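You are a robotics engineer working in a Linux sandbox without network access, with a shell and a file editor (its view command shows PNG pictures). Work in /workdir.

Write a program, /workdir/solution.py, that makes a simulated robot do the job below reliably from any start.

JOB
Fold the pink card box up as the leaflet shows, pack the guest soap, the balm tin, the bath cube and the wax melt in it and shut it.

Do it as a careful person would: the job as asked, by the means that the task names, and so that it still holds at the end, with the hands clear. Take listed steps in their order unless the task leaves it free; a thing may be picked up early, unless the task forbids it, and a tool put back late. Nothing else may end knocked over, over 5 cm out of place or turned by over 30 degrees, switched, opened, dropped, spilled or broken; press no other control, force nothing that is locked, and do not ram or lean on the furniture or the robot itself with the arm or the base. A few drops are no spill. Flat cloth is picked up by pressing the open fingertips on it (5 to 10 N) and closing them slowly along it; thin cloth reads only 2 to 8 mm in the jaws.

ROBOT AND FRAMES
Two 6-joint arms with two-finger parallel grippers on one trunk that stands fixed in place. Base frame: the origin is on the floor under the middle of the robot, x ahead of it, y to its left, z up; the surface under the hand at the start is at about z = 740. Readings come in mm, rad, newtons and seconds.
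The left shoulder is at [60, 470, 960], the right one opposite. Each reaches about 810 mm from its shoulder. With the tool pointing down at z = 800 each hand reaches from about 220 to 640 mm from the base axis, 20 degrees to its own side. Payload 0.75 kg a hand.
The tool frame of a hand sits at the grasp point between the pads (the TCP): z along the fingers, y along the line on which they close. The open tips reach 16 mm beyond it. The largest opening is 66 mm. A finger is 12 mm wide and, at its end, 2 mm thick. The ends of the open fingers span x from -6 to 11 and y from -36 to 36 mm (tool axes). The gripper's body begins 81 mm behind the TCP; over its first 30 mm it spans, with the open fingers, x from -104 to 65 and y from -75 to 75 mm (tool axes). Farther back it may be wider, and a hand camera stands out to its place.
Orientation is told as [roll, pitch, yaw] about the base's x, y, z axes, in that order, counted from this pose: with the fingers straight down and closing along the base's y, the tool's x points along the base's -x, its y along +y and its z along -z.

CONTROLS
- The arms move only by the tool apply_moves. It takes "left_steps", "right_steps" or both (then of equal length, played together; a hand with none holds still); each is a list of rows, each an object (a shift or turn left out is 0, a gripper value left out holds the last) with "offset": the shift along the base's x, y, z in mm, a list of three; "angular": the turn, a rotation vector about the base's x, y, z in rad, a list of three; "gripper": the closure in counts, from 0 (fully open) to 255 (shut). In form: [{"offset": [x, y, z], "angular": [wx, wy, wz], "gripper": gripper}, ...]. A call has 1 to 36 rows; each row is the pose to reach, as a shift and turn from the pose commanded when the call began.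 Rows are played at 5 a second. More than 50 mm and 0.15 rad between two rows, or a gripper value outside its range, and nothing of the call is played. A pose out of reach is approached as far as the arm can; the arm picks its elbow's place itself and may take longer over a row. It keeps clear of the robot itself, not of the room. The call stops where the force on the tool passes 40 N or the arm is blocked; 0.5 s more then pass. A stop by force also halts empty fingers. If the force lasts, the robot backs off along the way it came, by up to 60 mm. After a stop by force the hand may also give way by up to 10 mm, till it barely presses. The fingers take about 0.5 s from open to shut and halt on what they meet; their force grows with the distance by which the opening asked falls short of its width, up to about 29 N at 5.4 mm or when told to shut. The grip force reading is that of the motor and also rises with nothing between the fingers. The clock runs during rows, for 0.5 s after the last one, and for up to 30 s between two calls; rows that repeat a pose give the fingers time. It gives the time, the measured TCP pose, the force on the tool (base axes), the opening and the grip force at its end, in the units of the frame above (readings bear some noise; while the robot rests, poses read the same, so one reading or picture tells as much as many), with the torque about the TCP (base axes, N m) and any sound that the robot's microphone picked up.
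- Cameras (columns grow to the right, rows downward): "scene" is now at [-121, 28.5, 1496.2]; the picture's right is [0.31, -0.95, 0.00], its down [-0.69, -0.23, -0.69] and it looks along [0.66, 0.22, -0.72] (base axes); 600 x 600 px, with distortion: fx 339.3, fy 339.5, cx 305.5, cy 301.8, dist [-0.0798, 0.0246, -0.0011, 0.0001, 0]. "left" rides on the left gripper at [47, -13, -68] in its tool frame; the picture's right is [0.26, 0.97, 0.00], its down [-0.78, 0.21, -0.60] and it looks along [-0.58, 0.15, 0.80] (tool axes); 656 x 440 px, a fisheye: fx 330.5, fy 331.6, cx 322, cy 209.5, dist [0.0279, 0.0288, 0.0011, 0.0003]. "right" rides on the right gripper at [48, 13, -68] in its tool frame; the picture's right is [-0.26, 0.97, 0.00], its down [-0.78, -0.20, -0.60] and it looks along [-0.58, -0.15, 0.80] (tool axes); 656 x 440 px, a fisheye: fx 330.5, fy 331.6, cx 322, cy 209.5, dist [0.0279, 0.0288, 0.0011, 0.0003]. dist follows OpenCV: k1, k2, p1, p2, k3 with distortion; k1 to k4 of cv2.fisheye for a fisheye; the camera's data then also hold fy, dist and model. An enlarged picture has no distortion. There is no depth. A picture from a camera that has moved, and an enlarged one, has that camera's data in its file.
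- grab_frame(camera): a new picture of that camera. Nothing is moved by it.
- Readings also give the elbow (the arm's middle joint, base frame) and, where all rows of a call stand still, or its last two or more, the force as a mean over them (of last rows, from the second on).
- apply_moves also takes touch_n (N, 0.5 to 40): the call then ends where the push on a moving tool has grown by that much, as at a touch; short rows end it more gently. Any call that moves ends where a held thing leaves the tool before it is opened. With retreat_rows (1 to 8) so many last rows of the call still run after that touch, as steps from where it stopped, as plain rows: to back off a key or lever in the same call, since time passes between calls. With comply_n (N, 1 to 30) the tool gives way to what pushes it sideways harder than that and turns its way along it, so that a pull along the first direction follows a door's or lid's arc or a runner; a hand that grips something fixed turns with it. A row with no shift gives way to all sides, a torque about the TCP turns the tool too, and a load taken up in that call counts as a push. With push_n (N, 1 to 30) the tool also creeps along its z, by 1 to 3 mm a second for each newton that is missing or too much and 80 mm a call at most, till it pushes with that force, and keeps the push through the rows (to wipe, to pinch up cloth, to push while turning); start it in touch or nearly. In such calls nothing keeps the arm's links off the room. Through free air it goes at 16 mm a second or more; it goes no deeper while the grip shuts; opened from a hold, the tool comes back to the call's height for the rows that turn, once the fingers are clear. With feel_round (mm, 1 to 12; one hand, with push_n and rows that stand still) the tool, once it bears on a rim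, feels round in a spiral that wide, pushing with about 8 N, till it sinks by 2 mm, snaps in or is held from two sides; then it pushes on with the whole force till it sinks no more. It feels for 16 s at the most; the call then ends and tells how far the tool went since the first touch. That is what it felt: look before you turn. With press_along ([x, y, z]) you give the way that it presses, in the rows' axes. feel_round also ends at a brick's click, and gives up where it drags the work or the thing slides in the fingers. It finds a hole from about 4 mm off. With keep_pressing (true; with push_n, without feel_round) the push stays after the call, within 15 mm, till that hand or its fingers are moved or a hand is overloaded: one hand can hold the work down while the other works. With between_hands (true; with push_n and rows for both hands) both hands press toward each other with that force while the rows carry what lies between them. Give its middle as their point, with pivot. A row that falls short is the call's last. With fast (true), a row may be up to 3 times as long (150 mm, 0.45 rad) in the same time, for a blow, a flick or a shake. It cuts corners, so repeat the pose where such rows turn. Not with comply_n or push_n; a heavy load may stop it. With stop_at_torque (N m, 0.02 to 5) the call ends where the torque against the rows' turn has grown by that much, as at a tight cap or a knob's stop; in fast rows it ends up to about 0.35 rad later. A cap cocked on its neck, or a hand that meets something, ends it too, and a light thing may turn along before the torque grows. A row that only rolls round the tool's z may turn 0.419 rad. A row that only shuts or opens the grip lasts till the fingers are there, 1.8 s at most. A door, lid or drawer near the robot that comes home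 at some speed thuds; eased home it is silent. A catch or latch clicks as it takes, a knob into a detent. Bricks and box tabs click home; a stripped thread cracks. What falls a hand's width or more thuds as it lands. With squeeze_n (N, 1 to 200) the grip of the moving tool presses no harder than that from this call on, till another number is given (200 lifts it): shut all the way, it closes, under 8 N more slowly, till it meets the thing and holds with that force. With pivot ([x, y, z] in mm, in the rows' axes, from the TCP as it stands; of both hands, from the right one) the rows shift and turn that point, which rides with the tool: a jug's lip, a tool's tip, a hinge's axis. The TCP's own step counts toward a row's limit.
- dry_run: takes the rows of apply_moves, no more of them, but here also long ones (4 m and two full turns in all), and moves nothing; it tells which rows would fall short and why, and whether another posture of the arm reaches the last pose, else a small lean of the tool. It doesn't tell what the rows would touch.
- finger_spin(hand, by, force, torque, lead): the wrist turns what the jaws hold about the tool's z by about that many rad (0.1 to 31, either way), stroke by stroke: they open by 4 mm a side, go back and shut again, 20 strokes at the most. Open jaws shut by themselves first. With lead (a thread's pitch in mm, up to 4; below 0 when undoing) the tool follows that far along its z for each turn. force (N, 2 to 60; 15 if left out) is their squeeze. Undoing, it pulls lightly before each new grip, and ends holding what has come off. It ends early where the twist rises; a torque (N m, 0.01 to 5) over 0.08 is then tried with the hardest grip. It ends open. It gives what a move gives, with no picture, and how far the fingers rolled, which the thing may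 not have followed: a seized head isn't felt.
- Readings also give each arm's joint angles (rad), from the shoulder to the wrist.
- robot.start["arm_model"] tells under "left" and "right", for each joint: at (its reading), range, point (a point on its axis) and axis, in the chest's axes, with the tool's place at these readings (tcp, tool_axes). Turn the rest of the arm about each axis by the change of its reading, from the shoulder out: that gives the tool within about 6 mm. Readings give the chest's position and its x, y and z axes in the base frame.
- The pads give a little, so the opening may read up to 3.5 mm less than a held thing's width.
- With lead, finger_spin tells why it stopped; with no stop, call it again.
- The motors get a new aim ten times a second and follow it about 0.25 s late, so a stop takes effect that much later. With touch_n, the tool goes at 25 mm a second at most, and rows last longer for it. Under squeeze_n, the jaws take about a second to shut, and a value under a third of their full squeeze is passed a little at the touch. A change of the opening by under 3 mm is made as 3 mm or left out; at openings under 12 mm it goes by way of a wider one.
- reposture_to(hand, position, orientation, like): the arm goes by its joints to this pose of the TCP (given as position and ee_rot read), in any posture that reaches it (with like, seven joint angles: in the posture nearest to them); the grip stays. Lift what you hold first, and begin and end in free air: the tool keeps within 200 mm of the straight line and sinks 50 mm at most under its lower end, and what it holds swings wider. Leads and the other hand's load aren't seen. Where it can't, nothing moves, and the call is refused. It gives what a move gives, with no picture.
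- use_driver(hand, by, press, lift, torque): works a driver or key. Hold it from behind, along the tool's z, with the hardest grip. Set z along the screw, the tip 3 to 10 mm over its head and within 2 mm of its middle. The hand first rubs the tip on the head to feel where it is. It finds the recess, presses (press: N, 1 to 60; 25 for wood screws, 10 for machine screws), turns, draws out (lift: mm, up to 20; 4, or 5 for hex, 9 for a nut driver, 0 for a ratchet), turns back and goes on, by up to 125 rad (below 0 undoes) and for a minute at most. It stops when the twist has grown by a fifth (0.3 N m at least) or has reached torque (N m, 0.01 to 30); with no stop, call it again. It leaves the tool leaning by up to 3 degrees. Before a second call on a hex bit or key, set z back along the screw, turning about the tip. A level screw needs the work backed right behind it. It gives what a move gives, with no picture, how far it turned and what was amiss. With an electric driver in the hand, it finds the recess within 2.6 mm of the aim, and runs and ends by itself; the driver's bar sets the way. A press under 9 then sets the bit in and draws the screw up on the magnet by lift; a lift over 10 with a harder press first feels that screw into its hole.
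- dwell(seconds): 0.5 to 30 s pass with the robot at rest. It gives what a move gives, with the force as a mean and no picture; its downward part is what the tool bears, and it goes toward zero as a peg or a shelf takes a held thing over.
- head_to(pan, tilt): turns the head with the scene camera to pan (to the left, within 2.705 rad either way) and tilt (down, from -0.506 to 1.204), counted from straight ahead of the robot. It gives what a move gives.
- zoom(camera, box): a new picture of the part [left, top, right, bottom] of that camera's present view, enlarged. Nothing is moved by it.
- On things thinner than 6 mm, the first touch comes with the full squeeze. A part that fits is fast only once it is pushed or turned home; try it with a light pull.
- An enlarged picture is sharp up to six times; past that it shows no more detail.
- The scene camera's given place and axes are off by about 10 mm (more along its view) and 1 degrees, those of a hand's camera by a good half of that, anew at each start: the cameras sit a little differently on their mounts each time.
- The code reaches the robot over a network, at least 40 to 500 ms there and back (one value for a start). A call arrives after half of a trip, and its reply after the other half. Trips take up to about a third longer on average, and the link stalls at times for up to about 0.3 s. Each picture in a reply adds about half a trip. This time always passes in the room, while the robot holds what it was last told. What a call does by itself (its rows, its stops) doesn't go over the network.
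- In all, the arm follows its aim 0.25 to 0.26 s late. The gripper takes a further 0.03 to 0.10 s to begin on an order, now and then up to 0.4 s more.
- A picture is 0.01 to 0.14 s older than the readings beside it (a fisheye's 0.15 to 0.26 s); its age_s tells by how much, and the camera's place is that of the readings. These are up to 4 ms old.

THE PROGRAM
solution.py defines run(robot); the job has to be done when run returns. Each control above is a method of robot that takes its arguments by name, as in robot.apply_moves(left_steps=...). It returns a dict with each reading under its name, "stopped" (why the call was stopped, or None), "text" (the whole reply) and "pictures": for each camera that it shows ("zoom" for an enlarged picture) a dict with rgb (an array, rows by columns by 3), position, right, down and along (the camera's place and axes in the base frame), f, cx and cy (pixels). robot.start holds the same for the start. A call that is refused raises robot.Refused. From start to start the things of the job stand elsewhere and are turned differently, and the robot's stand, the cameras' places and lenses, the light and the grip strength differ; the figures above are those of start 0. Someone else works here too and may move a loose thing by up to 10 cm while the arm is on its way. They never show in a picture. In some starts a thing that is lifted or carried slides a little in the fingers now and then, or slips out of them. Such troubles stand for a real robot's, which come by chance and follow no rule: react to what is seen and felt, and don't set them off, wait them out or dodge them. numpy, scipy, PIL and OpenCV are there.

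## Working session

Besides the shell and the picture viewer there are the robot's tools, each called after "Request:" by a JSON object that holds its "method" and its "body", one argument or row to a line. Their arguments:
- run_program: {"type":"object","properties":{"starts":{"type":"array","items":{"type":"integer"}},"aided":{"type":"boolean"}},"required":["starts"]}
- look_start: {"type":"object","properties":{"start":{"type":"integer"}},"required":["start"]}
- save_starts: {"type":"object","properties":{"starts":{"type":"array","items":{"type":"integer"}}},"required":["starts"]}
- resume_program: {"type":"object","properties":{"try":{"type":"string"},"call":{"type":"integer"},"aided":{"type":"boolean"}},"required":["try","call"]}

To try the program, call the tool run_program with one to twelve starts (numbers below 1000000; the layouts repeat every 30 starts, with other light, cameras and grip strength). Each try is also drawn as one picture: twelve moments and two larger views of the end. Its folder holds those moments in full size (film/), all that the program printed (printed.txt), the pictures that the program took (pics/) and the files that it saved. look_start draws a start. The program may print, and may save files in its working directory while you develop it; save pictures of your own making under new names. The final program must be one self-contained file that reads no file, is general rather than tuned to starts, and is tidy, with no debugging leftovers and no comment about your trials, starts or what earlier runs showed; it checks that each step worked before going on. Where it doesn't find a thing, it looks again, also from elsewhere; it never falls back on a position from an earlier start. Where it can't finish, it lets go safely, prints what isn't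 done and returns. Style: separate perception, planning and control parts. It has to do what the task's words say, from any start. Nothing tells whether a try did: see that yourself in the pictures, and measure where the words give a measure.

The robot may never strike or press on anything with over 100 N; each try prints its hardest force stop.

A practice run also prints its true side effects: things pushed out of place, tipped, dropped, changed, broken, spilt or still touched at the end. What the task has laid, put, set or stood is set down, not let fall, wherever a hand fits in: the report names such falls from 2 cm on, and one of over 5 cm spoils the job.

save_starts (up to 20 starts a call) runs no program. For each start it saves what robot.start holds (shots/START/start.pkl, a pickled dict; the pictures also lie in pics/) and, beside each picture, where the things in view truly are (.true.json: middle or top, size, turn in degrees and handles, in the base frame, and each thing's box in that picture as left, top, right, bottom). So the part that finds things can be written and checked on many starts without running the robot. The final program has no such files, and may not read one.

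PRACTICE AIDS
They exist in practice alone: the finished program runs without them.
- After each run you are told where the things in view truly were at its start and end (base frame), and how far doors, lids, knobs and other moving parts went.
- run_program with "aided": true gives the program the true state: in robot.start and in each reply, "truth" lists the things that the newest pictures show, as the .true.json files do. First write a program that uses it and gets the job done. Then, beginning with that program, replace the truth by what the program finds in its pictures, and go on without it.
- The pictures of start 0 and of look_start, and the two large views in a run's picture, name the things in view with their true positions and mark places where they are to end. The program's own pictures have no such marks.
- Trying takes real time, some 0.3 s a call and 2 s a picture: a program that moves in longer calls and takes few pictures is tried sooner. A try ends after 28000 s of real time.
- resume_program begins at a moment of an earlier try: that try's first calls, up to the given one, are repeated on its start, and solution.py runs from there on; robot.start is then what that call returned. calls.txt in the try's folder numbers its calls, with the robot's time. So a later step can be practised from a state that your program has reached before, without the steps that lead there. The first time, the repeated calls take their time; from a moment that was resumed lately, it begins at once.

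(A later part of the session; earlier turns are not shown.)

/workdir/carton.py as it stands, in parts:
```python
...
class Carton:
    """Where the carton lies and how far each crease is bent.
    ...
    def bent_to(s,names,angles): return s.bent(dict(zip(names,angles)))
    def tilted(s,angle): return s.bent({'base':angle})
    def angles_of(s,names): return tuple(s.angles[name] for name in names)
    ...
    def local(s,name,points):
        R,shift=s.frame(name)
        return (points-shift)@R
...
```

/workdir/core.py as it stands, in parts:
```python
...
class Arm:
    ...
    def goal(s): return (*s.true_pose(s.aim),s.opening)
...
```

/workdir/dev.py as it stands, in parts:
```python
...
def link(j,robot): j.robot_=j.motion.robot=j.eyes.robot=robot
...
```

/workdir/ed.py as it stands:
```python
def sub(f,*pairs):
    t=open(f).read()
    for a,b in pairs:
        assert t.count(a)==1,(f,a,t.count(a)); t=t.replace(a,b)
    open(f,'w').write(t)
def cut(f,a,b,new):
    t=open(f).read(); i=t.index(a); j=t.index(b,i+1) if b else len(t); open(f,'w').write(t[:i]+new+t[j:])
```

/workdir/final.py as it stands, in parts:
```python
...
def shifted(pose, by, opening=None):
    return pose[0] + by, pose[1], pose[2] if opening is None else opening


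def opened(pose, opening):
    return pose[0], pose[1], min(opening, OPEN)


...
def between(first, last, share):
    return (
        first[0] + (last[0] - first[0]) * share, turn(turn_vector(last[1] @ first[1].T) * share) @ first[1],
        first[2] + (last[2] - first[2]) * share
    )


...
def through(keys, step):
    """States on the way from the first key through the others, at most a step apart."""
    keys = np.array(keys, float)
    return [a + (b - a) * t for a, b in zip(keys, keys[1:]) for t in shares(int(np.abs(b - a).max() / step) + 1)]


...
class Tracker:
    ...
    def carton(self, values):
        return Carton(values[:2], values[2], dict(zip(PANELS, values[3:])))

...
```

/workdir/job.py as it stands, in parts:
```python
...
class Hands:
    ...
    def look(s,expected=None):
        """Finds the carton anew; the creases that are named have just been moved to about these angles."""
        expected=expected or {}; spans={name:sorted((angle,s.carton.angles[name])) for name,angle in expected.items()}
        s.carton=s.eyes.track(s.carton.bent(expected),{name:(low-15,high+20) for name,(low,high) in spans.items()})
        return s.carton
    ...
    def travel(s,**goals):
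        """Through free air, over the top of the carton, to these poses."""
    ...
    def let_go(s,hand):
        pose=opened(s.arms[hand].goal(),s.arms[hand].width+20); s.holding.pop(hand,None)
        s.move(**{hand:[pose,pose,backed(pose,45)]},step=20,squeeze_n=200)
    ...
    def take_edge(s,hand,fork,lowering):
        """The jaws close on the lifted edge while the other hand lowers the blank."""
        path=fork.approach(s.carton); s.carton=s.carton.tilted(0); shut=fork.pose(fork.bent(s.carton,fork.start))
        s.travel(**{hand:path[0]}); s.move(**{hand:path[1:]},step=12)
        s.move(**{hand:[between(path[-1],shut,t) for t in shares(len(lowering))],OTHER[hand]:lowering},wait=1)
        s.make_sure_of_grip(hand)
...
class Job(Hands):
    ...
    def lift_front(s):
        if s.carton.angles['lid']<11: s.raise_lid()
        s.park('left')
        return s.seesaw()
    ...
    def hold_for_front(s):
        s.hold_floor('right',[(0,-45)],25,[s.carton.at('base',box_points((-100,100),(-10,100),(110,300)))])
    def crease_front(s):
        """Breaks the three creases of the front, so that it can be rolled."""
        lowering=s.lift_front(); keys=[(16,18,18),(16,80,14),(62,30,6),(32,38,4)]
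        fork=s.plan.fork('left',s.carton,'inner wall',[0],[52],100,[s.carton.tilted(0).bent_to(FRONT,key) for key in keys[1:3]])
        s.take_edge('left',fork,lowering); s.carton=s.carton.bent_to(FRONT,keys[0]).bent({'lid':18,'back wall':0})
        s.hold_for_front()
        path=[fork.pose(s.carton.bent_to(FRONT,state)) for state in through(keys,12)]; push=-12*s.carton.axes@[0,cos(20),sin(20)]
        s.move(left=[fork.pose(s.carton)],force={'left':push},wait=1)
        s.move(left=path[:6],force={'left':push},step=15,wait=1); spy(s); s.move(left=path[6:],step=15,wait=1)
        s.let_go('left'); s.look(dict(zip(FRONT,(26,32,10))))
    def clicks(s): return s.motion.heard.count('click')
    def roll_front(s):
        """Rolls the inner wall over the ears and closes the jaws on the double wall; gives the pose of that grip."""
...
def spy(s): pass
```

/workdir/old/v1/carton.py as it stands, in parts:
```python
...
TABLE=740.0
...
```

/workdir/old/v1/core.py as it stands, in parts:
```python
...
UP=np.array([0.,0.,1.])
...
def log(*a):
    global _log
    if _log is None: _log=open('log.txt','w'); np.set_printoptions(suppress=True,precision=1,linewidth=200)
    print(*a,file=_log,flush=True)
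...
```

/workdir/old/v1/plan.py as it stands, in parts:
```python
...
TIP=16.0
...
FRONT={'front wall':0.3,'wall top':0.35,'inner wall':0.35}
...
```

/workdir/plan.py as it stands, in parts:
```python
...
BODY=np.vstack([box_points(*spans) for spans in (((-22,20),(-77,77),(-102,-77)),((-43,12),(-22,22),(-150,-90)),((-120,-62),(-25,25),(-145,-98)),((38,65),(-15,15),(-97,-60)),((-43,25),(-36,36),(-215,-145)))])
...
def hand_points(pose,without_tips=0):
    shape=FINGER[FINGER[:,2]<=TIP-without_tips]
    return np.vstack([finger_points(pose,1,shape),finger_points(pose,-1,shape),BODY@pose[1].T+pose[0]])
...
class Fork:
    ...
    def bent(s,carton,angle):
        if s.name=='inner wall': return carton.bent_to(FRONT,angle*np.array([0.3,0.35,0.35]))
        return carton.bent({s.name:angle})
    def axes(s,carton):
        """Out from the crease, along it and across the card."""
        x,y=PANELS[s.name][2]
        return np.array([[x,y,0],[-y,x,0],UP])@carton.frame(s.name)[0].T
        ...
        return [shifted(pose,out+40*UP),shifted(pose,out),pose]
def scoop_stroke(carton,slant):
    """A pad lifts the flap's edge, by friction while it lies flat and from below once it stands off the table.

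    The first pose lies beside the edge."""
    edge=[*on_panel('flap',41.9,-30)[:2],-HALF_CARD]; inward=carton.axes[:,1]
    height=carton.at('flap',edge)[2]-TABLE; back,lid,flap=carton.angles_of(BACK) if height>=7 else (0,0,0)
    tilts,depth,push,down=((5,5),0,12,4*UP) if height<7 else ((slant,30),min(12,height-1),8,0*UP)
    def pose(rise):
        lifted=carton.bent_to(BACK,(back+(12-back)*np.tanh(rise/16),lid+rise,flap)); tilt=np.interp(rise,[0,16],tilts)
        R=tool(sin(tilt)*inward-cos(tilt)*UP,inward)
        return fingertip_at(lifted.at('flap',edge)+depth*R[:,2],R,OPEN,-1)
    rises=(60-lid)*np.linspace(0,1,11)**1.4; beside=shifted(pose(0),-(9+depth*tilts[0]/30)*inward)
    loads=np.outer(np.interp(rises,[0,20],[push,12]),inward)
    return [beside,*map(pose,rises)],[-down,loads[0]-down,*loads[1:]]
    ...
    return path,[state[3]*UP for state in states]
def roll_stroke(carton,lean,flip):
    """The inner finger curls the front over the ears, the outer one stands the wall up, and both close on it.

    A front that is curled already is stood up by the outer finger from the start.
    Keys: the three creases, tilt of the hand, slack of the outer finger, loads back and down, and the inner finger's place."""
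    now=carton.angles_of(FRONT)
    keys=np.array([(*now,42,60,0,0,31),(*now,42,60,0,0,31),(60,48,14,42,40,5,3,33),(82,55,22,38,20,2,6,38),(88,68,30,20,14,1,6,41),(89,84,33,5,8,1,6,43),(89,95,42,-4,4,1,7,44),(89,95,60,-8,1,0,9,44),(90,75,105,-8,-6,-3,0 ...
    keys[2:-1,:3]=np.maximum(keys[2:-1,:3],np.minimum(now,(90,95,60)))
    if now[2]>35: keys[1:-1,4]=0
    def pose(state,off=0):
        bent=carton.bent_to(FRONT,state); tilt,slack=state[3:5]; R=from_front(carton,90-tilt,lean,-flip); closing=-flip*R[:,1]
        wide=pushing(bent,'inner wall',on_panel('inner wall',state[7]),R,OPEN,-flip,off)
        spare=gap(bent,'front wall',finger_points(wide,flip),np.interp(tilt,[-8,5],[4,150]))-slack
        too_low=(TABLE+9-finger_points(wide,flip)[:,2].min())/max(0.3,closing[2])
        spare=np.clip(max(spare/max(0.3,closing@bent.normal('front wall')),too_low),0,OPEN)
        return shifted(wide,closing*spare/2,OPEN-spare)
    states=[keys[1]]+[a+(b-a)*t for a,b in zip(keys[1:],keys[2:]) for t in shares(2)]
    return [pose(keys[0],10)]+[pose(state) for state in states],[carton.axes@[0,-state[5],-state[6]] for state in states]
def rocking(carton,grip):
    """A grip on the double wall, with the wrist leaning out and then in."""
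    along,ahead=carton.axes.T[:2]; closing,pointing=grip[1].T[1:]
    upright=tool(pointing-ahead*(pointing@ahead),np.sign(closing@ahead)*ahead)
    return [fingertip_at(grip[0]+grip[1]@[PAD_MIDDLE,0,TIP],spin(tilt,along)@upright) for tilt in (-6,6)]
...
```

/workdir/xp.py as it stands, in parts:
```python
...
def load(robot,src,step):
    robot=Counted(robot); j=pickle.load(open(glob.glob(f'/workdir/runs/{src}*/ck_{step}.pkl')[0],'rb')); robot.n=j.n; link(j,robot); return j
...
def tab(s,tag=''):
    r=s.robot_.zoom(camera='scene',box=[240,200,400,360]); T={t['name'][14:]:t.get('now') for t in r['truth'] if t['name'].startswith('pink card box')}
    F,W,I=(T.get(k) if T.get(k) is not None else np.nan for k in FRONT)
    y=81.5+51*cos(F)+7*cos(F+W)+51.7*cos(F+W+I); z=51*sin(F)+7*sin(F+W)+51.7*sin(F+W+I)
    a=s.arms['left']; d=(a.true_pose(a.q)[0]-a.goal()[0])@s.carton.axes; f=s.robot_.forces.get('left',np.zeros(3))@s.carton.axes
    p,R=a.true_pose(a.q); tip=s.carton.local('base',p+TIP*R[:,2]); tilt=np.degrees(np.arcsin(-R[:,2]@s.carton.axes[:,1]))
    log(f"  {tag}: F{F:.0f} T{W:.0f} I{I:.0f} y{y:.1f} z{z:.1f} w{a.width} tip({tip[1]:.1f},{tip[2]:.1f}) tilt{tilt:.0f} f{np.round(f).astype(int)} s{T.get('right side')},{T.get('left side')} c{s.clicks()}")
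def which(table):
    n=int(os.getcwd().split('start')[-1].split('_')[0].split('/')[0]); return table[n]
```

```bash
cd /workdir && cat runs/086_start36/log.txt | cut -c1-170
```

```text
  plan left (-10, 1) margin 8
    140 (367,-35,28.1) F=52 T=56 I=21 ERR I+9 
  text: stopped in row 3 (left hand): the held thing left the tool; the commanded pose is now the measured one
    width 9.0
  closed: F90 T69 I111 y75.0 z1.7 w9.0 tip(78.0,17.1) tilt-8 f[ 1 -9 -3] s88.3,88.3 c0
  open: F90 T65 I113 y72.9 z2.3 w11.5 tip(76.6,15.8) tilt6 f[  2 -12  -6] s88.2,88.2 c0
  shut: F90 T66 I114 y75.0 z2.1 w9.3 tip(78.2,14.4) tilt6 f[  1 -12  -1] s88.2,88.2 c0
  rocked: F90 T68 I112 y75.0 z1.9 w8.6 tip(78.5,14.8) tilt-6 f[-1 13  4] s88.3,88.3 c0
  open: F90 T64 I113 y72.4 z2.5 w11.5 tip(76.9,15.7) tilt6 f[  2 -12  -5] s88.2,88.2 c0
  shut: F90 T66 I114 y75.0 z2.1 w9.0 tip(79.0,14.5) tilt6 f[-1 -5  0] s88.2,88.2 c0
  rocked: F90 T68 I112 y75.0 z1.9 w9.0 tip(77.2,14.8) tilt-6 f[-2 12  4] s88.2,88.2 c0
  wide: F88 T58 I101 y57.1 z7.2 w24.6 tip(74.2,20.6) tilt1 f[  1 -14  -5] s88.1,88.1 c0
  up: F51 T38 I67 y66.4 z68.0 w24.0 tip(73.4,82.0) tilt1 f[ 0  0 -5] s84.4,84.9 c0
  top: F51 T38 I67 y66.6 z68.0 w0.0 tip(71.3,68.7) tilt1 f[ 0 -1  4] s83.6,84.2 c0
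  top 12: F39 T41 I76 y75.0 z60.3 w0.0 tip(79.7,52.1) tilt-1 f[-2  1  3] s83.7,84.2 c0
  top 20: F29 T41 I79 y84.0 z57.9 w0.0 tip(86.3,42.2) tilt-2 f[-1  4  3] s84.3,84.2 c0
  top 28: F30 T38 I71 y89.4 z65.9 w0.0 tip(91.3,31.8) tilt-3 f[ 0 -2  3] s84.0,84.1 c0
  off: F39 T36 I67 y82.2 z70.6 w0.0 tip(68.4,84.0) tilt1 f[-1  1 -5] s81.9,83.3 c0
```

```bash
cd /workdir && cat > ex1.py <<'E'
from xp import *
def crease(s,keys,push,n):
    lowering=s.lift_front()
    fork=s.plan.fork('left',s.carton,'inner wall',[0],[52],100,[s.carton.tilted(0).bent_to(FRONT,key) for key in keys[1:3]])
    s.take_edge('left',fork,lowering); s.carton=s.carton.bent_to(FRONT,keys[0]).bent({'lid':18,'back wall':0})
    s.hold_for_front(); push=-push*s.carton.axes@[0,cos(20),sin(20)]
    s.move(left=[fork.pose(s.carton)],force={'left':push},wait=1); tab(s,'k0')
    for i in range(len(keys)-1):
        s.move(left=[fork.pose(s.carton.bent_to(FRONT,state)) for state in through(keys[i:i+2],12)],force={'left':push} if i<n else None,step=15,wait=1); tab(s,f'c{i+1}')
    s.let_go('left'); s.look(dict(zip(FRONT,(26,48,10)))); tab(s,'rest')
def run(robot):
    s=load(robot,which({36:'083_start36',35:'083_start35',34:'083_start34',39:'076_start39'}),8); s.motion.heard=''
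    crease(s,[(16,18,18),(16,80,14),(16,104,14),(62,48,6),(32,52,4)],14,2)
    move=s.motion.persist; arm=s.arms['left']
    pose=s.roll_front(); tab(s,'closed'); out,inn=rocking(s.carton,pose)
    move(left=[pose],force={'left':-8*UP},wait=1,squeeze_n=9); move(left=[shifted(pose,-3*UP)],force={'left':-20*UP},wait=3); tab(s,'light')
    for k in range(2):
        if s.clicks(): break
        move(left=[opened(pose,12),opened(out,12),opened(out,12)],squeeze_n=200); tab(s,'open')
        move(left=[out],wait=3); tab(s,'shut')
        move(left=[between(out,inn,0.5),inn],force={'left':-10*UP},wait=2); tab(s,'rocked')
E
```

```text
(no output)
```

Request:
{"method": "resume_program", "body": {
  "try": "083_start36",
  "call": 117,
  "aided": true
}}

```text
start 36: the program crashed; ended at 316 s after 6 calls; force stops 0; side effects: treat box lid is still touched; treat box does not stay where it was left; picture: runs/087_start36/film.png
truly, at the start (base frame, mm): pink card box middle [420.0, -54.0, 741.0], turned 152.0 degrees; guest soap middle [350.0, 292.0, 757.0], turned -86.0 degrees; pink card box inside top [419.0, -55.0, 743.0], turned 152.0 degrees; balm tin middle [419.0, 271.0, 755.0], turned -90.0 degrees; bath cube middle [484.0, 301.0, 758.0], turned -97.0 degrees; wax melt middle [552.0, 282.0, 755.0], turned -84.0 degrees; treat tray middle [451.0, 277.0, 745.0], turned -90.0 degrees; pink card box right side middle [313.0, 5.0, 741.0], turned to 0.0 degrees (shut 90.0, open 0.0); pink card box right back ear middle [262.0, -89.0, 741.0], turned to 0.0 degrees (shut 90.0, open 0.0); pink card box right front ear middle [364.0, 99.0, 741.0], turned to -0.0 degrees (shut 90.0, open 0.0); pink card box back wall middle [369.0, -148.0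, 741.0], turned to -0.0 degrees (shut 90.0, open 0.0); pink card box right lid wing middle [221.0, -187.0, 741.0], turned to 0.0 degrees (shut 90.0, open 0.0); pink card box front wall middle [471.0, 41.0, 741.0], turned to -0.0 degrees (shut 90.0, open 0.0); pink card box lid middle [321.0, -238.0, 741.0], turned to -0.0 degrees (shut 90.0, open 0.0); pink card box wall top middle [485.0, 66.0, 741.0], turned to -0.0 degrees (shut 90.0, open 0.0); pink card box inner wall middle [498.0, 91.0, 741.0], turned to -0.0 degrees (shut 90.0, open 0.0)
truly, at the end (base frame, mm): pink card box middle [368.0, -35.0, 761.0], turned -152.0 degrees; guest soap middle [350.0, 292.0, 757.0], turned -86.0 degrees; pink card box inside top [369.0, -37.0, 762.0], turned -152.0 degrees; balm tin middle [419.0, 271.0, 755.0], turned -90.0 degrees; bath cube middle [484.0, 301.0, 758.0], turned -97.0 degrees; wax melt middle [552.0, 282.0, 755.0], turned -84.0 degrees; pink card box lid middle [465.0, -219.0, 742.0], turned to 10.2 degrees (shut 90.0, open 0.0); pink card box lid flap middle [510.0, -306.0, 743.0], turned to 1.2 degrees (shut 90.0, open 0.0); pink card box left lid wing middle [566.0, -170.0, 742.0], turned to 0.1 degrees (shut 90.0, open 0.0); pink card box right lid wing middle [368.0, -274.0, 742.0], turned to 0.1 degrees (shut 90.0, open 0.0); pink card box back wall middle [418.0, -129.0, 746.0], turned to -2.4 degrees (shut 90.0, open 0.0); pink card box left back ear middle [520.0, -72.0, 771.0], turned to -36.7 degrees (shut 90.0, open 0.0); pink card box right back ear middle [314.0, -181.0, 771.0], turned to -34.4 degrees (shut 90.0, open 0.0); pink card box left side middle [458.0, 8.0, 786.0], turned to 82.9 degrees (shut 90.0, open 0.0); pink card box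 right side middle [282.0, -85.0, 786.0], turned to 82.7 degrees (shut 90.0, open 0.0); treat tray middle [451.0, 277.0, 745.0], turned -90.0 degrees
truly, parts that move: pink card box right side turns from 90 (shut) to 0 (open) degrees: 0 at the start, 0 to 159.5 on the way, 82.7 at the end; pink card box right back ear turns from 90 (shut) to 0 (open) degrees: 0 at the start, -71.8 to 1.3 on the way, -34.4 at the end; pink card box right front ear turns from 90 (shut) to 0 (open) degrees: -0 at the start, -71.8 to 150.6 on the way, 78.1 at the end; pink card box back wall turns from 90 (shut) to 0 (open) degrees: -0 at the start, -2.7 to 4.8 on the way, -2.4 at the end; pink card box right lid wing turns from 90 (shut) to 0 (open) degrees: 0 at the start, 0 to 0.1 on the way, 0.1 at the end; pink card box front wall turns from 90 (shut) to 0 (open) degrees: -0 at the start, -0.1 to 0.5 on the way, 0.1 at the end; pink card box lid turns from 90 (shut) to 0 (open) degrees: -0 at the start, -0 to 72.8 on the way, 10.2 at the end; pink card box wall top turns from 90 (shut) to 0 (open) degrees: -0 at the start, -0.1 to -0 on the way, -0 at the end
Traceback (most recent call last):
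  File "/workdir/ex1.py", line 13, in run
    crease(s,[(16,18,18),(16,80,14),(16,104,14),(62,48,6),(32,52,4)],14,2)
    ~~~~~~^^^^^^^^^^^^^^^^^^^^^^^^^^^^^^^^^^^^^^^^^^^^^^^^^^^^^^^^^^^^^^^^
  File "/workdir/ex1.py", line 4, in crease
    fork=s.plan.fork('left',s.carton,'inner wall',[0],[52],100,[s.carton.tilted(0).bent_to(FRONT,key) for key in keys[1:3]])
  File "/workdir/plan.py", line 263, in fork
    return Fork(name,*s.best(hand,product(alongs,starts,range(-35,36,7),FLIPS),poses,lambda along,start,lean,flip:0.14*abs(lean)+0.35*start))
                      ~~~~~~^^^^^^^^^^^^^^^^^^^^^^^^^^^^^^^^^^^^^^^^^^^^^^^^^^^^^^^^^^^^^^^^^^^^^^^^^^^^^^^^^^^^^^^^^^^^^^^^^^^^^^^^^^^^^^^^
  File "/workdir/plan.py", line 221, in best
    if chosen is None: raise Setback(f'the {hand} hand has no room')
                       ^^^^^^^^^^^^^^^^^^^^^^^^^^^^^^^^^^^^^^^^^^^^^
geo.Setback: the left hand has no room
```

```bash
cd /workdir && cat runs/087_start36/log.txt | cut -c1-170
```

```text
  plan right (0, 0, 0, 0) margin 30
    123 (366,-35,27.9) tilt=7 L=8 ERR d(1.5,0.1,-0.1)  
```

```bash
cd /workdir && python3 - <<'E'
from ed import *
sub('ex1.py',("[(16,18,18),(16,80,14),(16,104,14),(62,48,6),(32,52,4)],14,2","[(16,18,18),(12,70,14),(0,98,14),(62,42,6),(32,48,4)],[(11,4),(12,12)],2"),
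("push=-push*s.carton.axes@[0,cos(20),sin(20)]","push=[-s.carton.axes@[0,*p] for p in push]"),("force={'left':push},wait=1)","force={'left':push[0]},wait=1)"),("force={'left':push} if","force={'left':push[i]} if"))
E
```

```text
(no output)
```

Request:
{"method": "resume_program", "body": {
  "try": "083_start36",
  "call": 117,
  "aided": true
}}

```text
start 36: the program ran to its end; ended at 392 s after 58 calls; force stops 0; side effects: treat box is still touched; treat box front is still touched; treat box roll is still touched; treat box inner is still touched; picture: runs/088_start36/film.png
truly, at the start (base frame, mm): pink card box middle [420.0, -54.0, 741.0], turned 152.0 degrees; guest soap middle [350.0, 292.0, 757.0], turned -86.0 degrees; pink card box inside top [419.0, -55.0, 743.0], turned 152.0 degrees; balm tin middle [419.0, 271.0, 755.0], turned -90.0 degrees; bath cube middle [484.0, 301.0, 758.0], turned -97.0 degrees; wax melt middle [552.0, 282.0, 755.0], turned -84.0 degrees; treat tray middle [451.0, 277.0, 745.0], turned -90.0 degrees; pink card box right side middle [313.0, 5.0, 741.0], turned to 0.0 degrees (shut 90.0, open 0.0); pink card box right back ear middle [262.0, -89.0, 741.0], turned to 0.0 degrees (shut 90.0, open 0.0); pink card box right front ear middle [364.0, 99.0, 741.0], turned to -0.0 degrees (shut 90.0, open 0.0); pink card box back wall middle [369.0, -148.0, 741.0], turned to -0.0 degrees (shut 90.0, open 0.0); pink card box right lid wing middle [221.0, -187.0, 741.0], turned to 0.0 degrees (shut 90.0, open 0.0); pink card box front wall middle [471.0, 41.0, 741.0], turned to -0.0 degrees (shut 90.0, open 0.0); pink card box lid middle [321.0, -238.0, 741.0], turned to -0.0 degrees (shut 90.0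, open 0.0); pink card box wall top middle [485.0, 66.0, 741.0], turned to -0.0 degrees (shut 90.0, open 0.0); pink card box inner wall middle [498.0, 91.0, 741.0], turned to -0.0 degrees (shut 90.0, open 0.0)
truly, at the end (base frame, mm): pink card box middle [367.0, -29.0, 741.0], turned -152.0 degrees; guest soap middle [350.0, 292.0, 757.0], turned -86.0 degrees; pink card box inside top [368.0, -31.0, 743.0], turned -152.0 degrees; balm tin middle [419.0, 271.0, 755.0], turned -90.0 degrees; bath cube middle [484.0, 301.0, 758.0], turned -97.0 degrees; wax melt middle [552.0, 282.0, 755.0], turned -84.0 degrees; pink card box front wall middle [322.0, 53.0, 764.0], turned to 61.6 degrees (shut 90.0, open 0.0); pink card box wall top middle [316.0, 64.0, 790.0], turned to 25.8 degrees (shut 90.0, open 0.0); pink card box inner wall middle [328.0, 43.0, 799.0], turned to 80.1 degrees (shut 90.0, open 0.0); pink card box back wall middle [418.0, -124.0, 741.0], turned to 0.0 degrees (shut 90.0, open 0.0); pink card box left front ear middle [391.0, 76.0, 771.0], turned to 83.6 degrees (shut 90.0, open 0.0); pink card box right front ear middle [265.0, 8.0, 771.0], turned to 83.4 degrees (shut 90.0, open 0.0); pink card box left side middle [455.0, 18.0, 767.0], turned to 81.9 degrees (shut 90.0, open 0.0); pink card box left back ear middle [518.0, -63.0, 764.0], turned to -35.4 degrees (shut 90.0, open 0.0); pink card box right side middle [279.0, -77.0, 767.0], turned to 81.4 degrees (shut 90.0, open 0.0); pink card box right back ear middle [313.0, -174.0, 764.0], turned to -33.5 degrees (shut 90.0, open 0.0)
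truly, parts that move: pink card box right side turns from 90 (shut) to 0 (open) degrees: 0 at the start, 0 to 92.3 on the way, 81.4 at the end; pink card box right back ear turns from 90 (shut) to 0 (open) degrees: 0 at the start, -34.5 to 0 on the way, -33.5 at the end; pink card box right front ear turns from 90 (shut) to 0 (open) degrees: -0 at the start, -0 to 115.6 on the way, 83.4 at the end; pink card box back wall turns from 90 (shut) to 0 (open) degrees: -0 at the start, -2.4 to 1.8 on the way, 0 at the end; pink card box right lid wing turns from 90 (shut) to 0 (open) degrees: 0 at the start, 0 to 0.1 on the way, 0.1 at the end; pink card box front wall turns from 90 (shut) to 0 (open) degrees: -0 at the start, -0 to 91.1 on the way, 61.6 at the end; pink card box lid turns from 90 (shut) to 0 (open) degrees: -0 at the start, -0 to 22.1 on the way, 17.1 at the end; pink card box wall top turns from 90 (shut) to 0 (open) degrees: -0 at the start, -0 to 101.1 on the way, 25.8 at the end
```

```bash
cd /workdir && cat runs/088_start36/log.txt | cut -c1-170
```

```text
  plan right (0, 0, 0, 0) margin 30
    123 (366,-35,27.8) tilt=7 L=8 ERR d(1.6,0.1,-0.1)  
  plan left (0, 52, -14, -1) margin 30
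    grip left 2.2 lag 1.3
  plan right (0, 38, 60, 90) margin 23
    130 (367,-33,27.5) tilt=0 F=16 T=18 I=18 L=18 ERR d(2.4,0.4,-0.4)  
  k0: F24 T13 I13 y166.1 z65.4 w1.9 tip(141.8,34.7) tilt37 f[-2  4 -2] s84.0,84.6 c0
  c1: F20 T61 I16 y124.4 z75.8 w1.9 tip(130.0,36.1) tilt-6 f[-3 22  6] s84.0,84.6 c0
  c2: F-0 T101 I12 y110.5 z54.3 w2.2 tip(127.4,17.6) tilt-21 f[-4 25  7] s84.0,84.6 c0
  c3: F61 T43 I6 y86.2 z100.0 w1.9 tip(100.8,63.5) tilt-20 f[-3 20 -4] s81.8,82.2 c0
  c4: F34 T44 I5 y130.5 z86.9 w1.9 tip(127.2,47.7) tilt6 f[  2 -13  -6] s81.8,82.2 c0
    142 (366,-34,27.8) F=30 T=49 I=-3 ERR I-8 
  rest: F28 T44 I5 y139.3 z81.4 w22.1 tip(131.8,91.5) tilt6 f[ 0  1 -6] s81.8,82.2 c0
  plan left (-10, 1) margin 11
    148 (366,-34,27.8) F=49 T=58 I=23 ERR T-12 I+14 
  F150l=34
  text: left hand out of reach, approached as far as the arm can: row 1 (row 1: the arm can't take that pose from this posture; short by 0.0 mm and 0.07 rad)
  text: left hand out of reach, approached as far as the arm can: row 1 (row 1: the arm can't take that pose from this posture; short by 0.0 mm and 0.105 rad)
  text: left hand out of reach, approached as far as the arm can: row 1 (row 1: the arm can't take that pose from this posture; short by 0.0 mm and 0.07 rad)
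  text: left hand out of reach, approached as far as the arm can: row 1 (row 1: the arm can't take that pose from this posture; short by 0.0 mm and 0.087 rad)
    width 40.3
  closed: F73 T19 I80 y45.0 z63.0 w40.3 tip(82.2,4.0) tilt-5 f[ 3 -2 13] s84.0,84.7 c0
  F162l=38
  light: F71 T28 I72 y45.6 z63.2 w41.3 tip(82.7,3.5) tilt-4 f[ 1  8 37] s84.0,84.7 c0
  open: F52 T26 I81 y66.4 z65.6 w40.0 tip(90.1,2.7) tilt7 f[ 2 -5 10] s83.5,84.0 c0
  shut: F52 T26 I81 y66.5 z65.6 w40.0 tip(90.1,2.7) tilt7 f[ 1 -5  9] s83.4,83.9 c0
  rocked: F64 T24 I81 y53.3 z63.0 w39.4 tip(89.6,3.4) tilt-4 f[ 2 14 25] s82.2,82.8 c0
  open: F48 T29 I80 y69.4 z65.5 w39.4 tip(93.0,2.4) tilt7 f[ 2 -3 11] s82.1,82.7 c0
  shut: F48 T29 I80 y69.4 z65.6 w39.4 tip(93.1,2.4) tilt7 f[ 1  1 10] s82.1,82.7 c0
  F174l=35
  rocked: F62 T26 I80 y55.6 z63.0 w38.7 tip(92.3,3.3) tilt-5 f[ 1 20 29] s81.4,81.9 c0
```

```bash
cd /workdir && cat >> xp.py <<'E'
def save(j,step):
    robot=j.robot_; j.n=robot.n; link(j,None); j.eyes.view=j.eyes.tracker=None; pickle.dump(j,open(f'ck_{step}.pkl','wb')); link(j,robot); log('==',step,'call',robot.n)
E
python3 - <<'E'
from ed import *
sub('job.py',('''        """Breaks the three creases of the front, so that it can be rolled."""
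        lowering=s.lift_front(); keys=[(16,18,18),(16,80,14),(62,30,6),(32,38,4)]
        fork=s.plan.fork('left',s.carton,'inner wall',[0],[52],100,[s.carton.tilted(0).bent_to(FRONT,key) for key in keys[1:3]])
        s.take_edge('left',fork,lowering); s.carton=s.carton.bent_to(FRONT,keys[0]).bent({'lid':18,'back wall':0})
        s.hold_for_front()
        path=[fork.pose(s.carton.bent_to(FRONT,state)) for state in through(keys,12)]; push=-12*s.carton.axes@[0,cos(20),sin(20)]
        s.move(left=[fork.pose(s.carton)],force={'left':push},wait=1)
        s.move(left=path[:6],force={'left':push},step=15,wait=1); spy(s); s.move(left=path[6:],step=15,wait=1)
        s.let_go('left'); s.look(dict(zip(FRONT,(26,32,10))))
''','''        """Breaks the creases of the front, the wall top's most of all, so that the tabs will sink into their slots."""
        lowering=s.lift_front(); states=through(FRONT_CREASING,12)
        fork=s.plan.fork('left',s.carton,'inner wall',[0],[52],100,[s.carton.tilted(0).bent_to(FRONT,key) for key in FRONT_CREASING[3:-1]])
        s.take_edge('left',fork,lowering); s.carton=s.carton.bent_to(FRONT,states[0]).bent({'lid':18,'back wall':0})
        s.hold_for_front(); loads=[s.carton.axes@[0,-back,-down] for *_,back,down in states]
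        s.move(left=[fork.pose(s.carton.bent_to(FRONT,state)) for state in states],force={'left':loads},step=15,wait=1)
        s.let_go('left'); s.look(dict(zip(FRONT,(28,46,6))))
'''))
sub('plan.py',('''def scoop_stroke(''',''''# Keys: the three creases of the front, and loads back and down.'
FRONT_CREASING=[(16,18,18,0,0),(16,18,18,11,4),(12,70,14,11,4),(0,98,14,12,12),(0,98,14,12,12),(62,42,6,0,0),(32,48,4,0,0)]
def scoop_stroke('''))
cut('plan.py','def roll_stroke(','    def pose(state,off=0):\n        bent=carton.bent_to(FRONT,state); tilt','''def roll_stroke(carton,lean,flip):
    """The outer finger stands the front wall up, the inner one then curls the rest over the ears, and both close on it.

    Keys: the three creases, tilt of the hand, slack of the outer finger, loads back and down, and the inner finger's place."""
    now=carton.angles_of(FRONT); hook=now[1:]
    keys=np.array([(*now,42,60,0,0,28),(*now,42,20,0,0,28),(58,*hook,45,0,6,0,30),(75,*hook,48,0,8,0,32),(89,*hook,48,0,9,0,34),(89,80,12,28,0,7,8,37),(89,92,25,8,1,4,10,39),(89,95,45,-4,1,2,10,40),(89,95,60,-8,1,0,9,40),(90,75,105,-8,-6,-3,3,40)])
    keys[5:-1,1:3]=np.maximum(keys[5:-1,1:3],np.minimum(hook,(95,60)))
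''')
E
sed -n '/^def roll_stroke/,/^def rocking/p' plan.py; cat ed.py
cat > ex1.py <<'E'
from xp import *
def run(robot):
    s=load(robot,which({36:'083_start36',35:'083_start35',34:'083_start34',39:'076_start39'}),8); s.motion.heard=''
    s.crease_front(); save(s,9); tab(s,'rest'); roll(s)
def roll(s):
    move=s.motion.persist; arm=s.arms['left']
    s.hold_for_front(); path,loads=s.plan.roll(s.carton); holder=[s.arms['right'].goal()]
    s.travel(left=path[0])
    for i in range(2,len(path)-2,2):
        move(left=path[i:i+2],right=holder,force={'left':loads[i-1:i+1],'right':-18*UP if i<14 else -14*UP},step=12); p=path[i+1]; tab(s,f'k{i//2+1} want {s.carton.local("base",p[0]+TIP*p[1][:,2])[1:]} {p[2]:.0f}')
    move(left=path[-2:],right=holder,force={'left':loads[-2:],'right':-10*UP},step=6,wait=2); tab(s,'last')
    pose=shifted(path[-1],1.5*s.carton.axes[:,1],0); out,inn=rocking(s.carton,pose)
    move(left=[opened(path[-1],arm.width+3),opened(path[-1],0)],force={'left':loads[-1]},wait=2); tab(s,'closed')
    if arm.width>20: return
    move(left=[pose],force={'left':-8*UP},wait=1,squeeze_n=9); move(left=[shifted(pose,-3*UP)],force={'left':-20*UP},wait=3); tab(s,'light')
    for k in range(2):
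        if s.clicks(): break
        move(left=[opened(pose,12),opened(out,12),opened(out,12)],squeeze_n=200); tab(s,'open')
        move(left=[out],wait=3); tab(s,'shut')
        move(left=[between(out,inn,0.5),inn],force={'left':-10*UP},wait=2); tab(s,'rocked')
E
```

```text
def roll_stroke(carton,lean,flip):
    """The outer finger stands the front wall up, the inner one then curls the rest over the ears, and both close on it.

    Keys: the three creases, tilt of the hand, slack of the outer finger, loads back and down, and the inner finger's place."""
    now=carton.angles_of(FRONT); hook=now[1:]
    keys=np.array([(*now,42,60,0,0,28),(*now,42,20,0,0,28),(58,*hook,45,0,6,0,30),(75,*hook,48,0,8,0,32),(89,*hook,48,0,9,0,34),(89,80,12,28,0,7,8,37),(89,92,25,8,1,4,10,39),(89,95,45,-4,1,2,10,40),(89,95,60,-8,1,0,9,40),(90,75,105,-8,-6,-3,3,40)])
    keys[5:-1,1:3]=np.maximum(keys[5:-1,1:3],np.minimum(hook,(95,60)))
    def pose(state,off=0):
        bent=carton.bent_to(FRONT,state); tilt,slack=state[3:5]; R=from_front(carton,90-tilt,lean,-flip); closing=-flip*R[:,1]
        wide=pushing(bent,'inner wall',on_panel('inner wall',state[7]),R,OPEN,-flip,off)
        spare=gap(bent,'front wall',finger_points(wide,flip),np.interp(tilt,[-8,5],[4,150]))-slack
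        too_low=(TABLE+9-finger_points(wide,flip)[:,2].min())/max(0.3,closing[2])
        spare=np.clip(max(spare/max(0.3,closing@bent.normal('front wall')),too_low),0,OPEN)
        return shifted(wide,closing*spare/2,OPEN-spare)
    states=[keys[1]]+[a+(b-a)*t for a,b in zip(keys[1:],keys[2:]) for t in shares(2)]
    return [pose(keys[0],10)]+[pose(state) for state in states],[carton.axes@[0,-state[5],-state[6]] for state in states]
def rocking(carton,grip):
def sub(f,*pairs):
    t=open(f).read()
    for a,b in pairs:
        assert t.count(a)==1,(f,a,t.count(a)); t=t.replace(a,b)
    open(f,'w').write(t)
def cut(f,a,b,new):
    t=open(f).read(); i=t.index(a); j=t.index(b,i+1) if b else len(t); open(f,'w').write(t[:i]+new+t[j:])
```

```bash
cd /workdir && cat > tmp/r1.py <<'E'
import sys; sys.path.insert(0,'/workdir')
from plan import *
c=Carton((0,0),0).bent_to(FRONT,eval(sys.argv[1]))
path,loads=roll_stroke(c,0,1)
for p in path:
    tips=[c.local('base',p[0]+p[1]@[2,f*p[2]/2,TIP])[1:] for f in (-1,1)]
    print(np.round(tips[0]),np.round(tips[1]),round(p[2]),round(np.degrees(np.arcsin(-p[1][1,2]))), 'body low',round(hand_points(p)[-len(BODY):,2].min()-TABLE))
E
python3 tmp/r1.py 28,46,6; python3 tmp/r1.py 51,38,68 | head -12
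```

```text
[146.  56.] [195.  12.] 66 42 body low 53
[136.  58.] [185.  14.] 65 42 body low 55
[119.  71.] [146.  45.] 38 44 body low 74
[99. 79.] [120.  58.] 29 45 body low 81
[86. 81.] [108.  58.] 32 47 body low 79
[73. 82.] [98. 55.] 37 48 body low 75
[62. 81.] [90. 50.] 41 48 body low 72
[52. 78.] [84. 43.] 47 48 body low 67
[43. 67.] [84. 36.] 51 38 body low 79
[38. 53.] [83. 29.] 51 28 body low 89
[38. 44.] [84. 29.] 48 18 body low 103
[40. 35.] [84. 29.] 45 8 body low 106
[43. 28.] [84. 26.] 41 2 body low 104
[48. 21.] [84. 24.] 36 -4 body low 99
[52. 18.] [85. 21.] 34 -6 body low 95
[57. 15.] [86. 19.] 30 -8 body low 92
[65. 13.] [82. 15.] 18 -8 body low 89
[73. 13.] [78. 14.] 5 -8 body low 88
[92. 68.] [141.  24.] 66 42 body low 65
[88. 59.] [128.  23.] 53 42 body low 60
[84. 60.] [116.  29.] 44 44 body low 60
[79. 60.] [105.  34.] 36 45 body low 60
[70. 59.] [96. 31.] 39 47 body low 54
[60. 57.] [89. 24.] 44 48 body low 47
[52. 53.] [85. 17.] 49 48 body low 41
[45. 49.] [81.  9.] 54 48 body low 36
[46. 37.] [82.  9.] 46 38 body low 50
[50. 25.] [82.  9.] 36 28 body low 64
[52. 21.] [84. 11.] 33 18 body low 82
[55. 17.] [84. 13.] 29 8 body low 90
```

```bash
cd /workdir && python3 - <<'E'
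from ed import *
cut('plan.py',"    now=carton.angles_of(FRONT); hook=now[1:]","    def pose(state,off=0):\n        bent=carton.bent_to(FRONT,state); tilt","""    now=carton.angles_of(FRONT)
    keys=np.array([(*now,42,60,0,0,30),(*now,42,20,0,0,30),(58,62,9,47,0,6,1,32),(75,66,10,48,0,8,1,34),(89,68,10,44,0,9,2,35),(89,84,14,26,0,7,8,37),(89,92,25,8,1,4,10,39),(89,95,45,-4,1,2,10,40),(89,95,60,-8,1,0,9,40),(90,75,105,-8,-6,-3,3,40)])
    keys[2:-1,:3]=np.maximum(keys[2:-1,:3],np.minimum(now,(90,95,60)))
""")
E
python3 tmp/r1.py 28,46,6
```

```text
[147.  58.] [196.  14.] 66 42 body low 55
[137.  60.] [186.  16.] 66 42 body low 57
[113.  72.] [143.  42.] 43 45 body low 71
[86. 75.] [112.  47.] 39 47 body low 70
[73. 74.] [102.  43.] 43 48 body low 66
[60. 71.] [92. 36.] 48 48 body low 60
[51. 68.] [87. 30.] 52 46 body low 60
[42. 63.] [83. 23.] 57 44 body low 58
[40. 56.] [83. 26.] 53 35 body low 74
[39. 49.] [83. 27.] 50 26 body low 89
[39. 42.] [84. 28.] 47 17 body low 103
[40. 35.] [84. 29.] 45 8 body low 106
[43. 28.] [84. 26.] 41 2 body low 104
[48. 21.] [84. 24.] 36 -4 body low 99
[52. 18.] [85. 21.] 34 -6 body low 95
[57. 15.] [86. 19.] 30 -8 body low 92
[65. 13.] [82. 15.] 18 -8 body low 89
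[73. 13.] [78. 14.] 5 -8 body low 88
```

Request:
{"method": "resume_program", "body": {
  "try": "083_start36",
  "call": 117,
  "aided": true
}}

```text
start 36: the program ran to its end; ended at 389 s after 56 calls; force stops 2, the hardest at 47 N; side effects: treat box inner is still touched; picture: runs/089_start36/film.png
truly, at the start (base frame, mm): pink card box middle [420.0, -54.0, 741.0], turned 152.0 degrees; guest soap middle [350.0, 292.0, 757.0], turned -86.0 degrees; pink card box inside top [419.0, -55.0, 743.0], turned 152.0 degrees; balm tin middle [419.0, 271.0, 755.0], turned -90.0 degrees; bath cube middle [484.0, 301.0, 758.0], turned -97.0 degrees; wax melt middle [552.0, 282.0, 755.0], turned -84.0 degrees; treat tray middle [451.0, 277.0, 745.0], turned -90.0 degrees; pink card box right side middle [313.0, 5.0, 741.0], turned to 0.0 degrees (shut 90.0, open 0.0); pink card box right back ear middle [262.0, -89.0, 741.0], turned to 0.0 degrees (shut 90.0, open 0.0); pink card box right front ear middle [364.0, 99.0, 741.0], turned to -0.0 degrees (shut 90.0, open 0.0); pink card box back wall middle [369.0, -148.0, 741.0], turned to -0.0 degrees (shut 90.0, open 0.0); pink card box right lid wing middle [221.0, -187.0, 741.0], turned to 0.0 degrees (shut 90.0, open 0.0); pink card box front wall middle [471.0, 41.0, 741.0], turned to -0.0 degrees (shut 90.0, open 0.0); pink card box lid middle [321.0, -238.0, 741.0], turned to -0.0 degrees (shut 90.0, open 0.0); pink card box wall top middle [485.0, 66.0, 741.0], turned to -0.0 degrees (shut 90.0, open 0.0); pink card box inner wall middle [498.0, 91.0, 741.0], turned to -0.0 degrees (shut 90.0, open 0.0)
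truly, at the end (base frame, mm): pink card box middle [368.0, -36.0, 741.0], turned -153.0 degrees; guest soap middle [350.0, 292.0, 757.0], turned -86.0 degrees; pink card box inside top [369.0, -38.0, 743.0], turned -153.0 degrees; balm tin middle [419.0, 271.0, 755.0], turned -90.0 degrees; bath cube middle [484.0, 301.0, 758.0], turned -97.0 degrees; wax melt middle [552.0, 282.0, 755.0], turned -84.0 degrees; pink card box wall top middle [334.0, 33.0, 792.0], turned to 98.7 degrees (shut 90.0, open 0.0); pink card box inner wall middle [340.0, 21.0, 768.0], turned to 56.6 degrees (shut 90.0, open 0.0); pink card box front wall middle [332.0, 36.0, 767.0], turned to 90.6 degrees (shut 90.0, open 0.0); pink card box back wall middle [416.0, -132.0, 741.0], turned to 0.0 degrees (shut 90.0, open 0.0); pink card box left front ear middle [394.0, 63.0, 767.0], turned to 90.1 degrees (shut 90.0, open 0.0); pink card box right front ear middle [273.0, 3.0, 767.0], turned to 90.1 degrees (shut 90.0, open 0.0); pink card box left side middle [455.0, 7.0, 767.0], turned to 90.0 degrees (shut 90.0, open 0.0); pink card box left back ear middle [515.0, -77.0, 767.0], turned to -33.9 degrees (shut 90.0, open 0.0); pink card box right side middle [282.0, -80.0, 767.0], turned to 90.0 degrees (shut 90.0, open 0.0); pink card box right back ear middle [314.0, -178.0, 767.0], turned to -33.1 degrees (shut 90.0, open 0.0)
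truly, parts that move: pink card box right side turns from 90 (shut) to 0 (open) degrees: 0 at the start, 0 to 91.4 on the way, 90 at the end; pink card box right back ear turns from 90 (shut) to 0 (open) degrees: 0 at the start, -34.5 to 0 on the way, -33.1 at the end; pink card box right front ear turns from 90 (shut) to 0 (open) degrees: -0 at the start, -0 to 136.7 on the way, 90.1 at the end; pink card box back wall turns from 90 (shut) to 0 (open) degrees: -0 at the start, -2.4 to 1.3 on the way, 0 at the end; pink card box right lid wing turns from 90 (shut) to 0 (open) degrees: 0 at the start, 0 to 0.1 on the way, 0.1 at the end; pink card box front wall turns from 90 (shut) to 0 (open) degrees: -0 at the start, -0 to 95.5 on the way, 90.6 at the end; pink card box lid turns from 90 (shut) to 0 (open) degrees: -0 at the start, -0 to 21.9 on the way, 17.4 at the end; pink card box wall top turns from 90 (shut) to 0 (open) degrees: -0 at the start, -0 to 98.7 on the way, 98.7 at the end
```

```bash
cd /workdir && cat runs/089_start36/log.txt | cut -c1-170
```

```text
  plan right (0, 0, 0, 0) margin 30
    123 (366,-35,27.8) tilt=7 L=8  
  plan left (0, 52, -14, -1) margin 30
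    grip left 3.8 lag 1.5
  plan right (0, 38, 60, 90) margin 23
    131 (369,-37,27.8) tilt=0 F=15 T=17 I=17 L=18 ERR d(1.9,0.3,-0.4)  
    134 (368,-38,28.0) F=24 T=46 I=6  
== 9 call 134
  rest: F26 T43 I6 y143.2 z79.1 w22.1 tip(132.1,92.2) tilt6 f[ 0  1 -6] s82.8,84.6 c0
  plan left (-10, 1) margin 8
  k2 want [99.9 61.6] 39: F54 T69 I8 y73.5 z85.8 w39.7 tip(96.9,64.3) tilt47 f[-1  9  3] s81.5,81.8 c0
  k3 want [76.8 54.1] 49: F90 T65 I5 y26.7 z71.4 w47.7 tip(62.9,75.4) tilt50 f[-1  8 13] s82.3,82.6 c0
  text: stopped in row 2 (left hand): the force on the tool passed its limit at 40 N (the readings are from after the stop); the commanded pose is now the measured one
  k4 want [63.  43.6] 58: F94 T74 I3 y20.0 z60.9 w56.0 tip(47.8,76.8) tilt47 f[-1 13 19] s81.4,81.5 c0
  k5 want [61.  38.3] 51: F94 T74 I2 y20.0 z60.9 w51.8 tip(44.5,68.3) tilt30 f[-2 10 21] s81.3,81.5 c0
  k6 want [61.9 32.4] 46: F93 T75 I2 y20.6 z60.9 w45.8 tip(45.1,59.6) tilt12 f[-1  7 20] s81.4,81.6 c0
  k7 want [66.  22.7] 37: F94 T64 I19 y19.9 z56.7 w37.4 tip(48.2,57.6) tilt1 f[ 0 12 26] s82.1,82.1 c0
  k8 want [71.1 17.2] 30: F92 T70 I19 y21.3 z52.3 w31.0 tip(47.0,55.1) tilt-2 f[ 0  7 24] s85.5,85.5 c0
  last: F88 T87 I9 y24.4 z47.0 w6.1 tip(55.9,52.4) tilt-3 f[  2 -13  19] s91.4,91.5 c0
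  text: left hand out of reach, approached as far as the arm can: row 1 (row 1: the arm can't take that pose from this posture; short by 0.0 mm and 0.087 rad)
  text: stopped in row 3 (left hand): the force on the tool passed its limit at 47 N (the readings are from after the stop); the commanded pose is now the measured one
  closed: F89 T98 I51 y47.6 z6.8 w0.0 tip(63.1,37.7) tilt-5 f[ 0  3 15] s90.1,90.1 c0
  F160l=33
  light: F89 T98 I61 y56.0 z2.3 w0.0 tip(65.7,35.8) tilt-5 f[ 2 -8 32] s90.1,90.1 c0
  open: F88 T97 I47 y44.5 z9.2 w11.2 tip(61.9,40.0) tilt10 f[  1 -11   7] s90.1,90.2 c0
  shut: F90 T96 I47 y43.6 z8.9 w0.0 tip(65.6,38.7) tilt9 f[-1  3  5] s90.0,90.0 c0
  rocked: F90 T98 I57 y53.2 z2.6 w0.0 tip(68.0,36.2) tilt-4 f[ 0  9 21] s90.0,90.0 c0
  open: F90 T97 I46 y43.5 z8.7 w11.2 tip(62.8,39.6) tilt9 f[  1 -12   7] s90.0,90.0 c0
  shut: F90 T97 I46 y43.4 z8.6 w0.0 tip(64.7,38.5) tilt9 f[ 0 -7  7] s90.0,90.0 c0
  rocked: F91 T99 I57 y52.9 z2.7 w0.0 tip(67.9,35.9) tilt-4 f[-1 10 20] s90.0,90.0 c0
```

```bash
cd /workdir && python3 - <<'E'
from ed import *
cut('plan.py',"    keys=np.array([(*now,42,60,0,0,30)","    def pose(state,off=0):\n        bent=carton.bent_to(FRONT,state); tilt","""    keys=np.array([(*now,42,60,0,0,30),(*now,42,60,0,0,30),(58,64,9,42,45,6,2,31),(78,66,9,38,30,7,3,33),(90,70,9,32,16,7,4,36),(89,85,14,20,6,6,8,38),(89,92,25,8,2,3,10,40),(89,95,45,-4,1,1,10,41),(89,95,60,-8,1,0,9,41),(90,75,105,-8,-6,-3,3,40)])
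    keys[2:-1,:3]=np.maximum(keys[2:-1,:3],np.minimum(now,(90,95,60)))
    if now[2]>35: keys[1:-1,4]=0
""")
sub('ex1.py',("8); s.motion.heard=''\n    s.crease_front(); save(s,9); tab(s,'rest'); roll(s)","9); s.motion.heard=''\n    roll(s)"),("36:'083_start36'","36:'089_start36'"))
E
python3 tmp/r1.py 28,46,6
```

```text
[147.  58.] [196.  14.] 66 42 body low 55
[137.  60.] [186.  16.] 66 42 body low 57
[112.  72.] [161.  28.] 66 42 body low 69
[86. 74.] [135.  29.] 66 42 body low 71
[71. 73.] [122.  31.] 66 40 body low 75
[58. 70.] [110.  30.] 66 38 body low 77
[48. 67.] [103.  29.] 66 35 body low 81
[40. 62.] [96. 27.] 66 32 body low 84
[38. 55.] [94. 28.] 62 26 body low 93
[38. 48.] [89. 29.] 55 20 body low 101
[38. 41.] [87. 29.] 51 14 body low 107
[39. 35.] [85. 28.] 47 8 body low 106
[42. 27.] [85. 26.] 42 2 body low 103
[47. 20.] [84. 23.] 37 -4 body low 98
[52. 17.] [86. 21.] 34 -6 body low 94
[56. 14.] [86. 18.] 30 -8 body low 91
[65. 13.] [82. 15.] 18 -8 body low 88
[73. 13.] [78. 14.] 5 -8 body low 88
```

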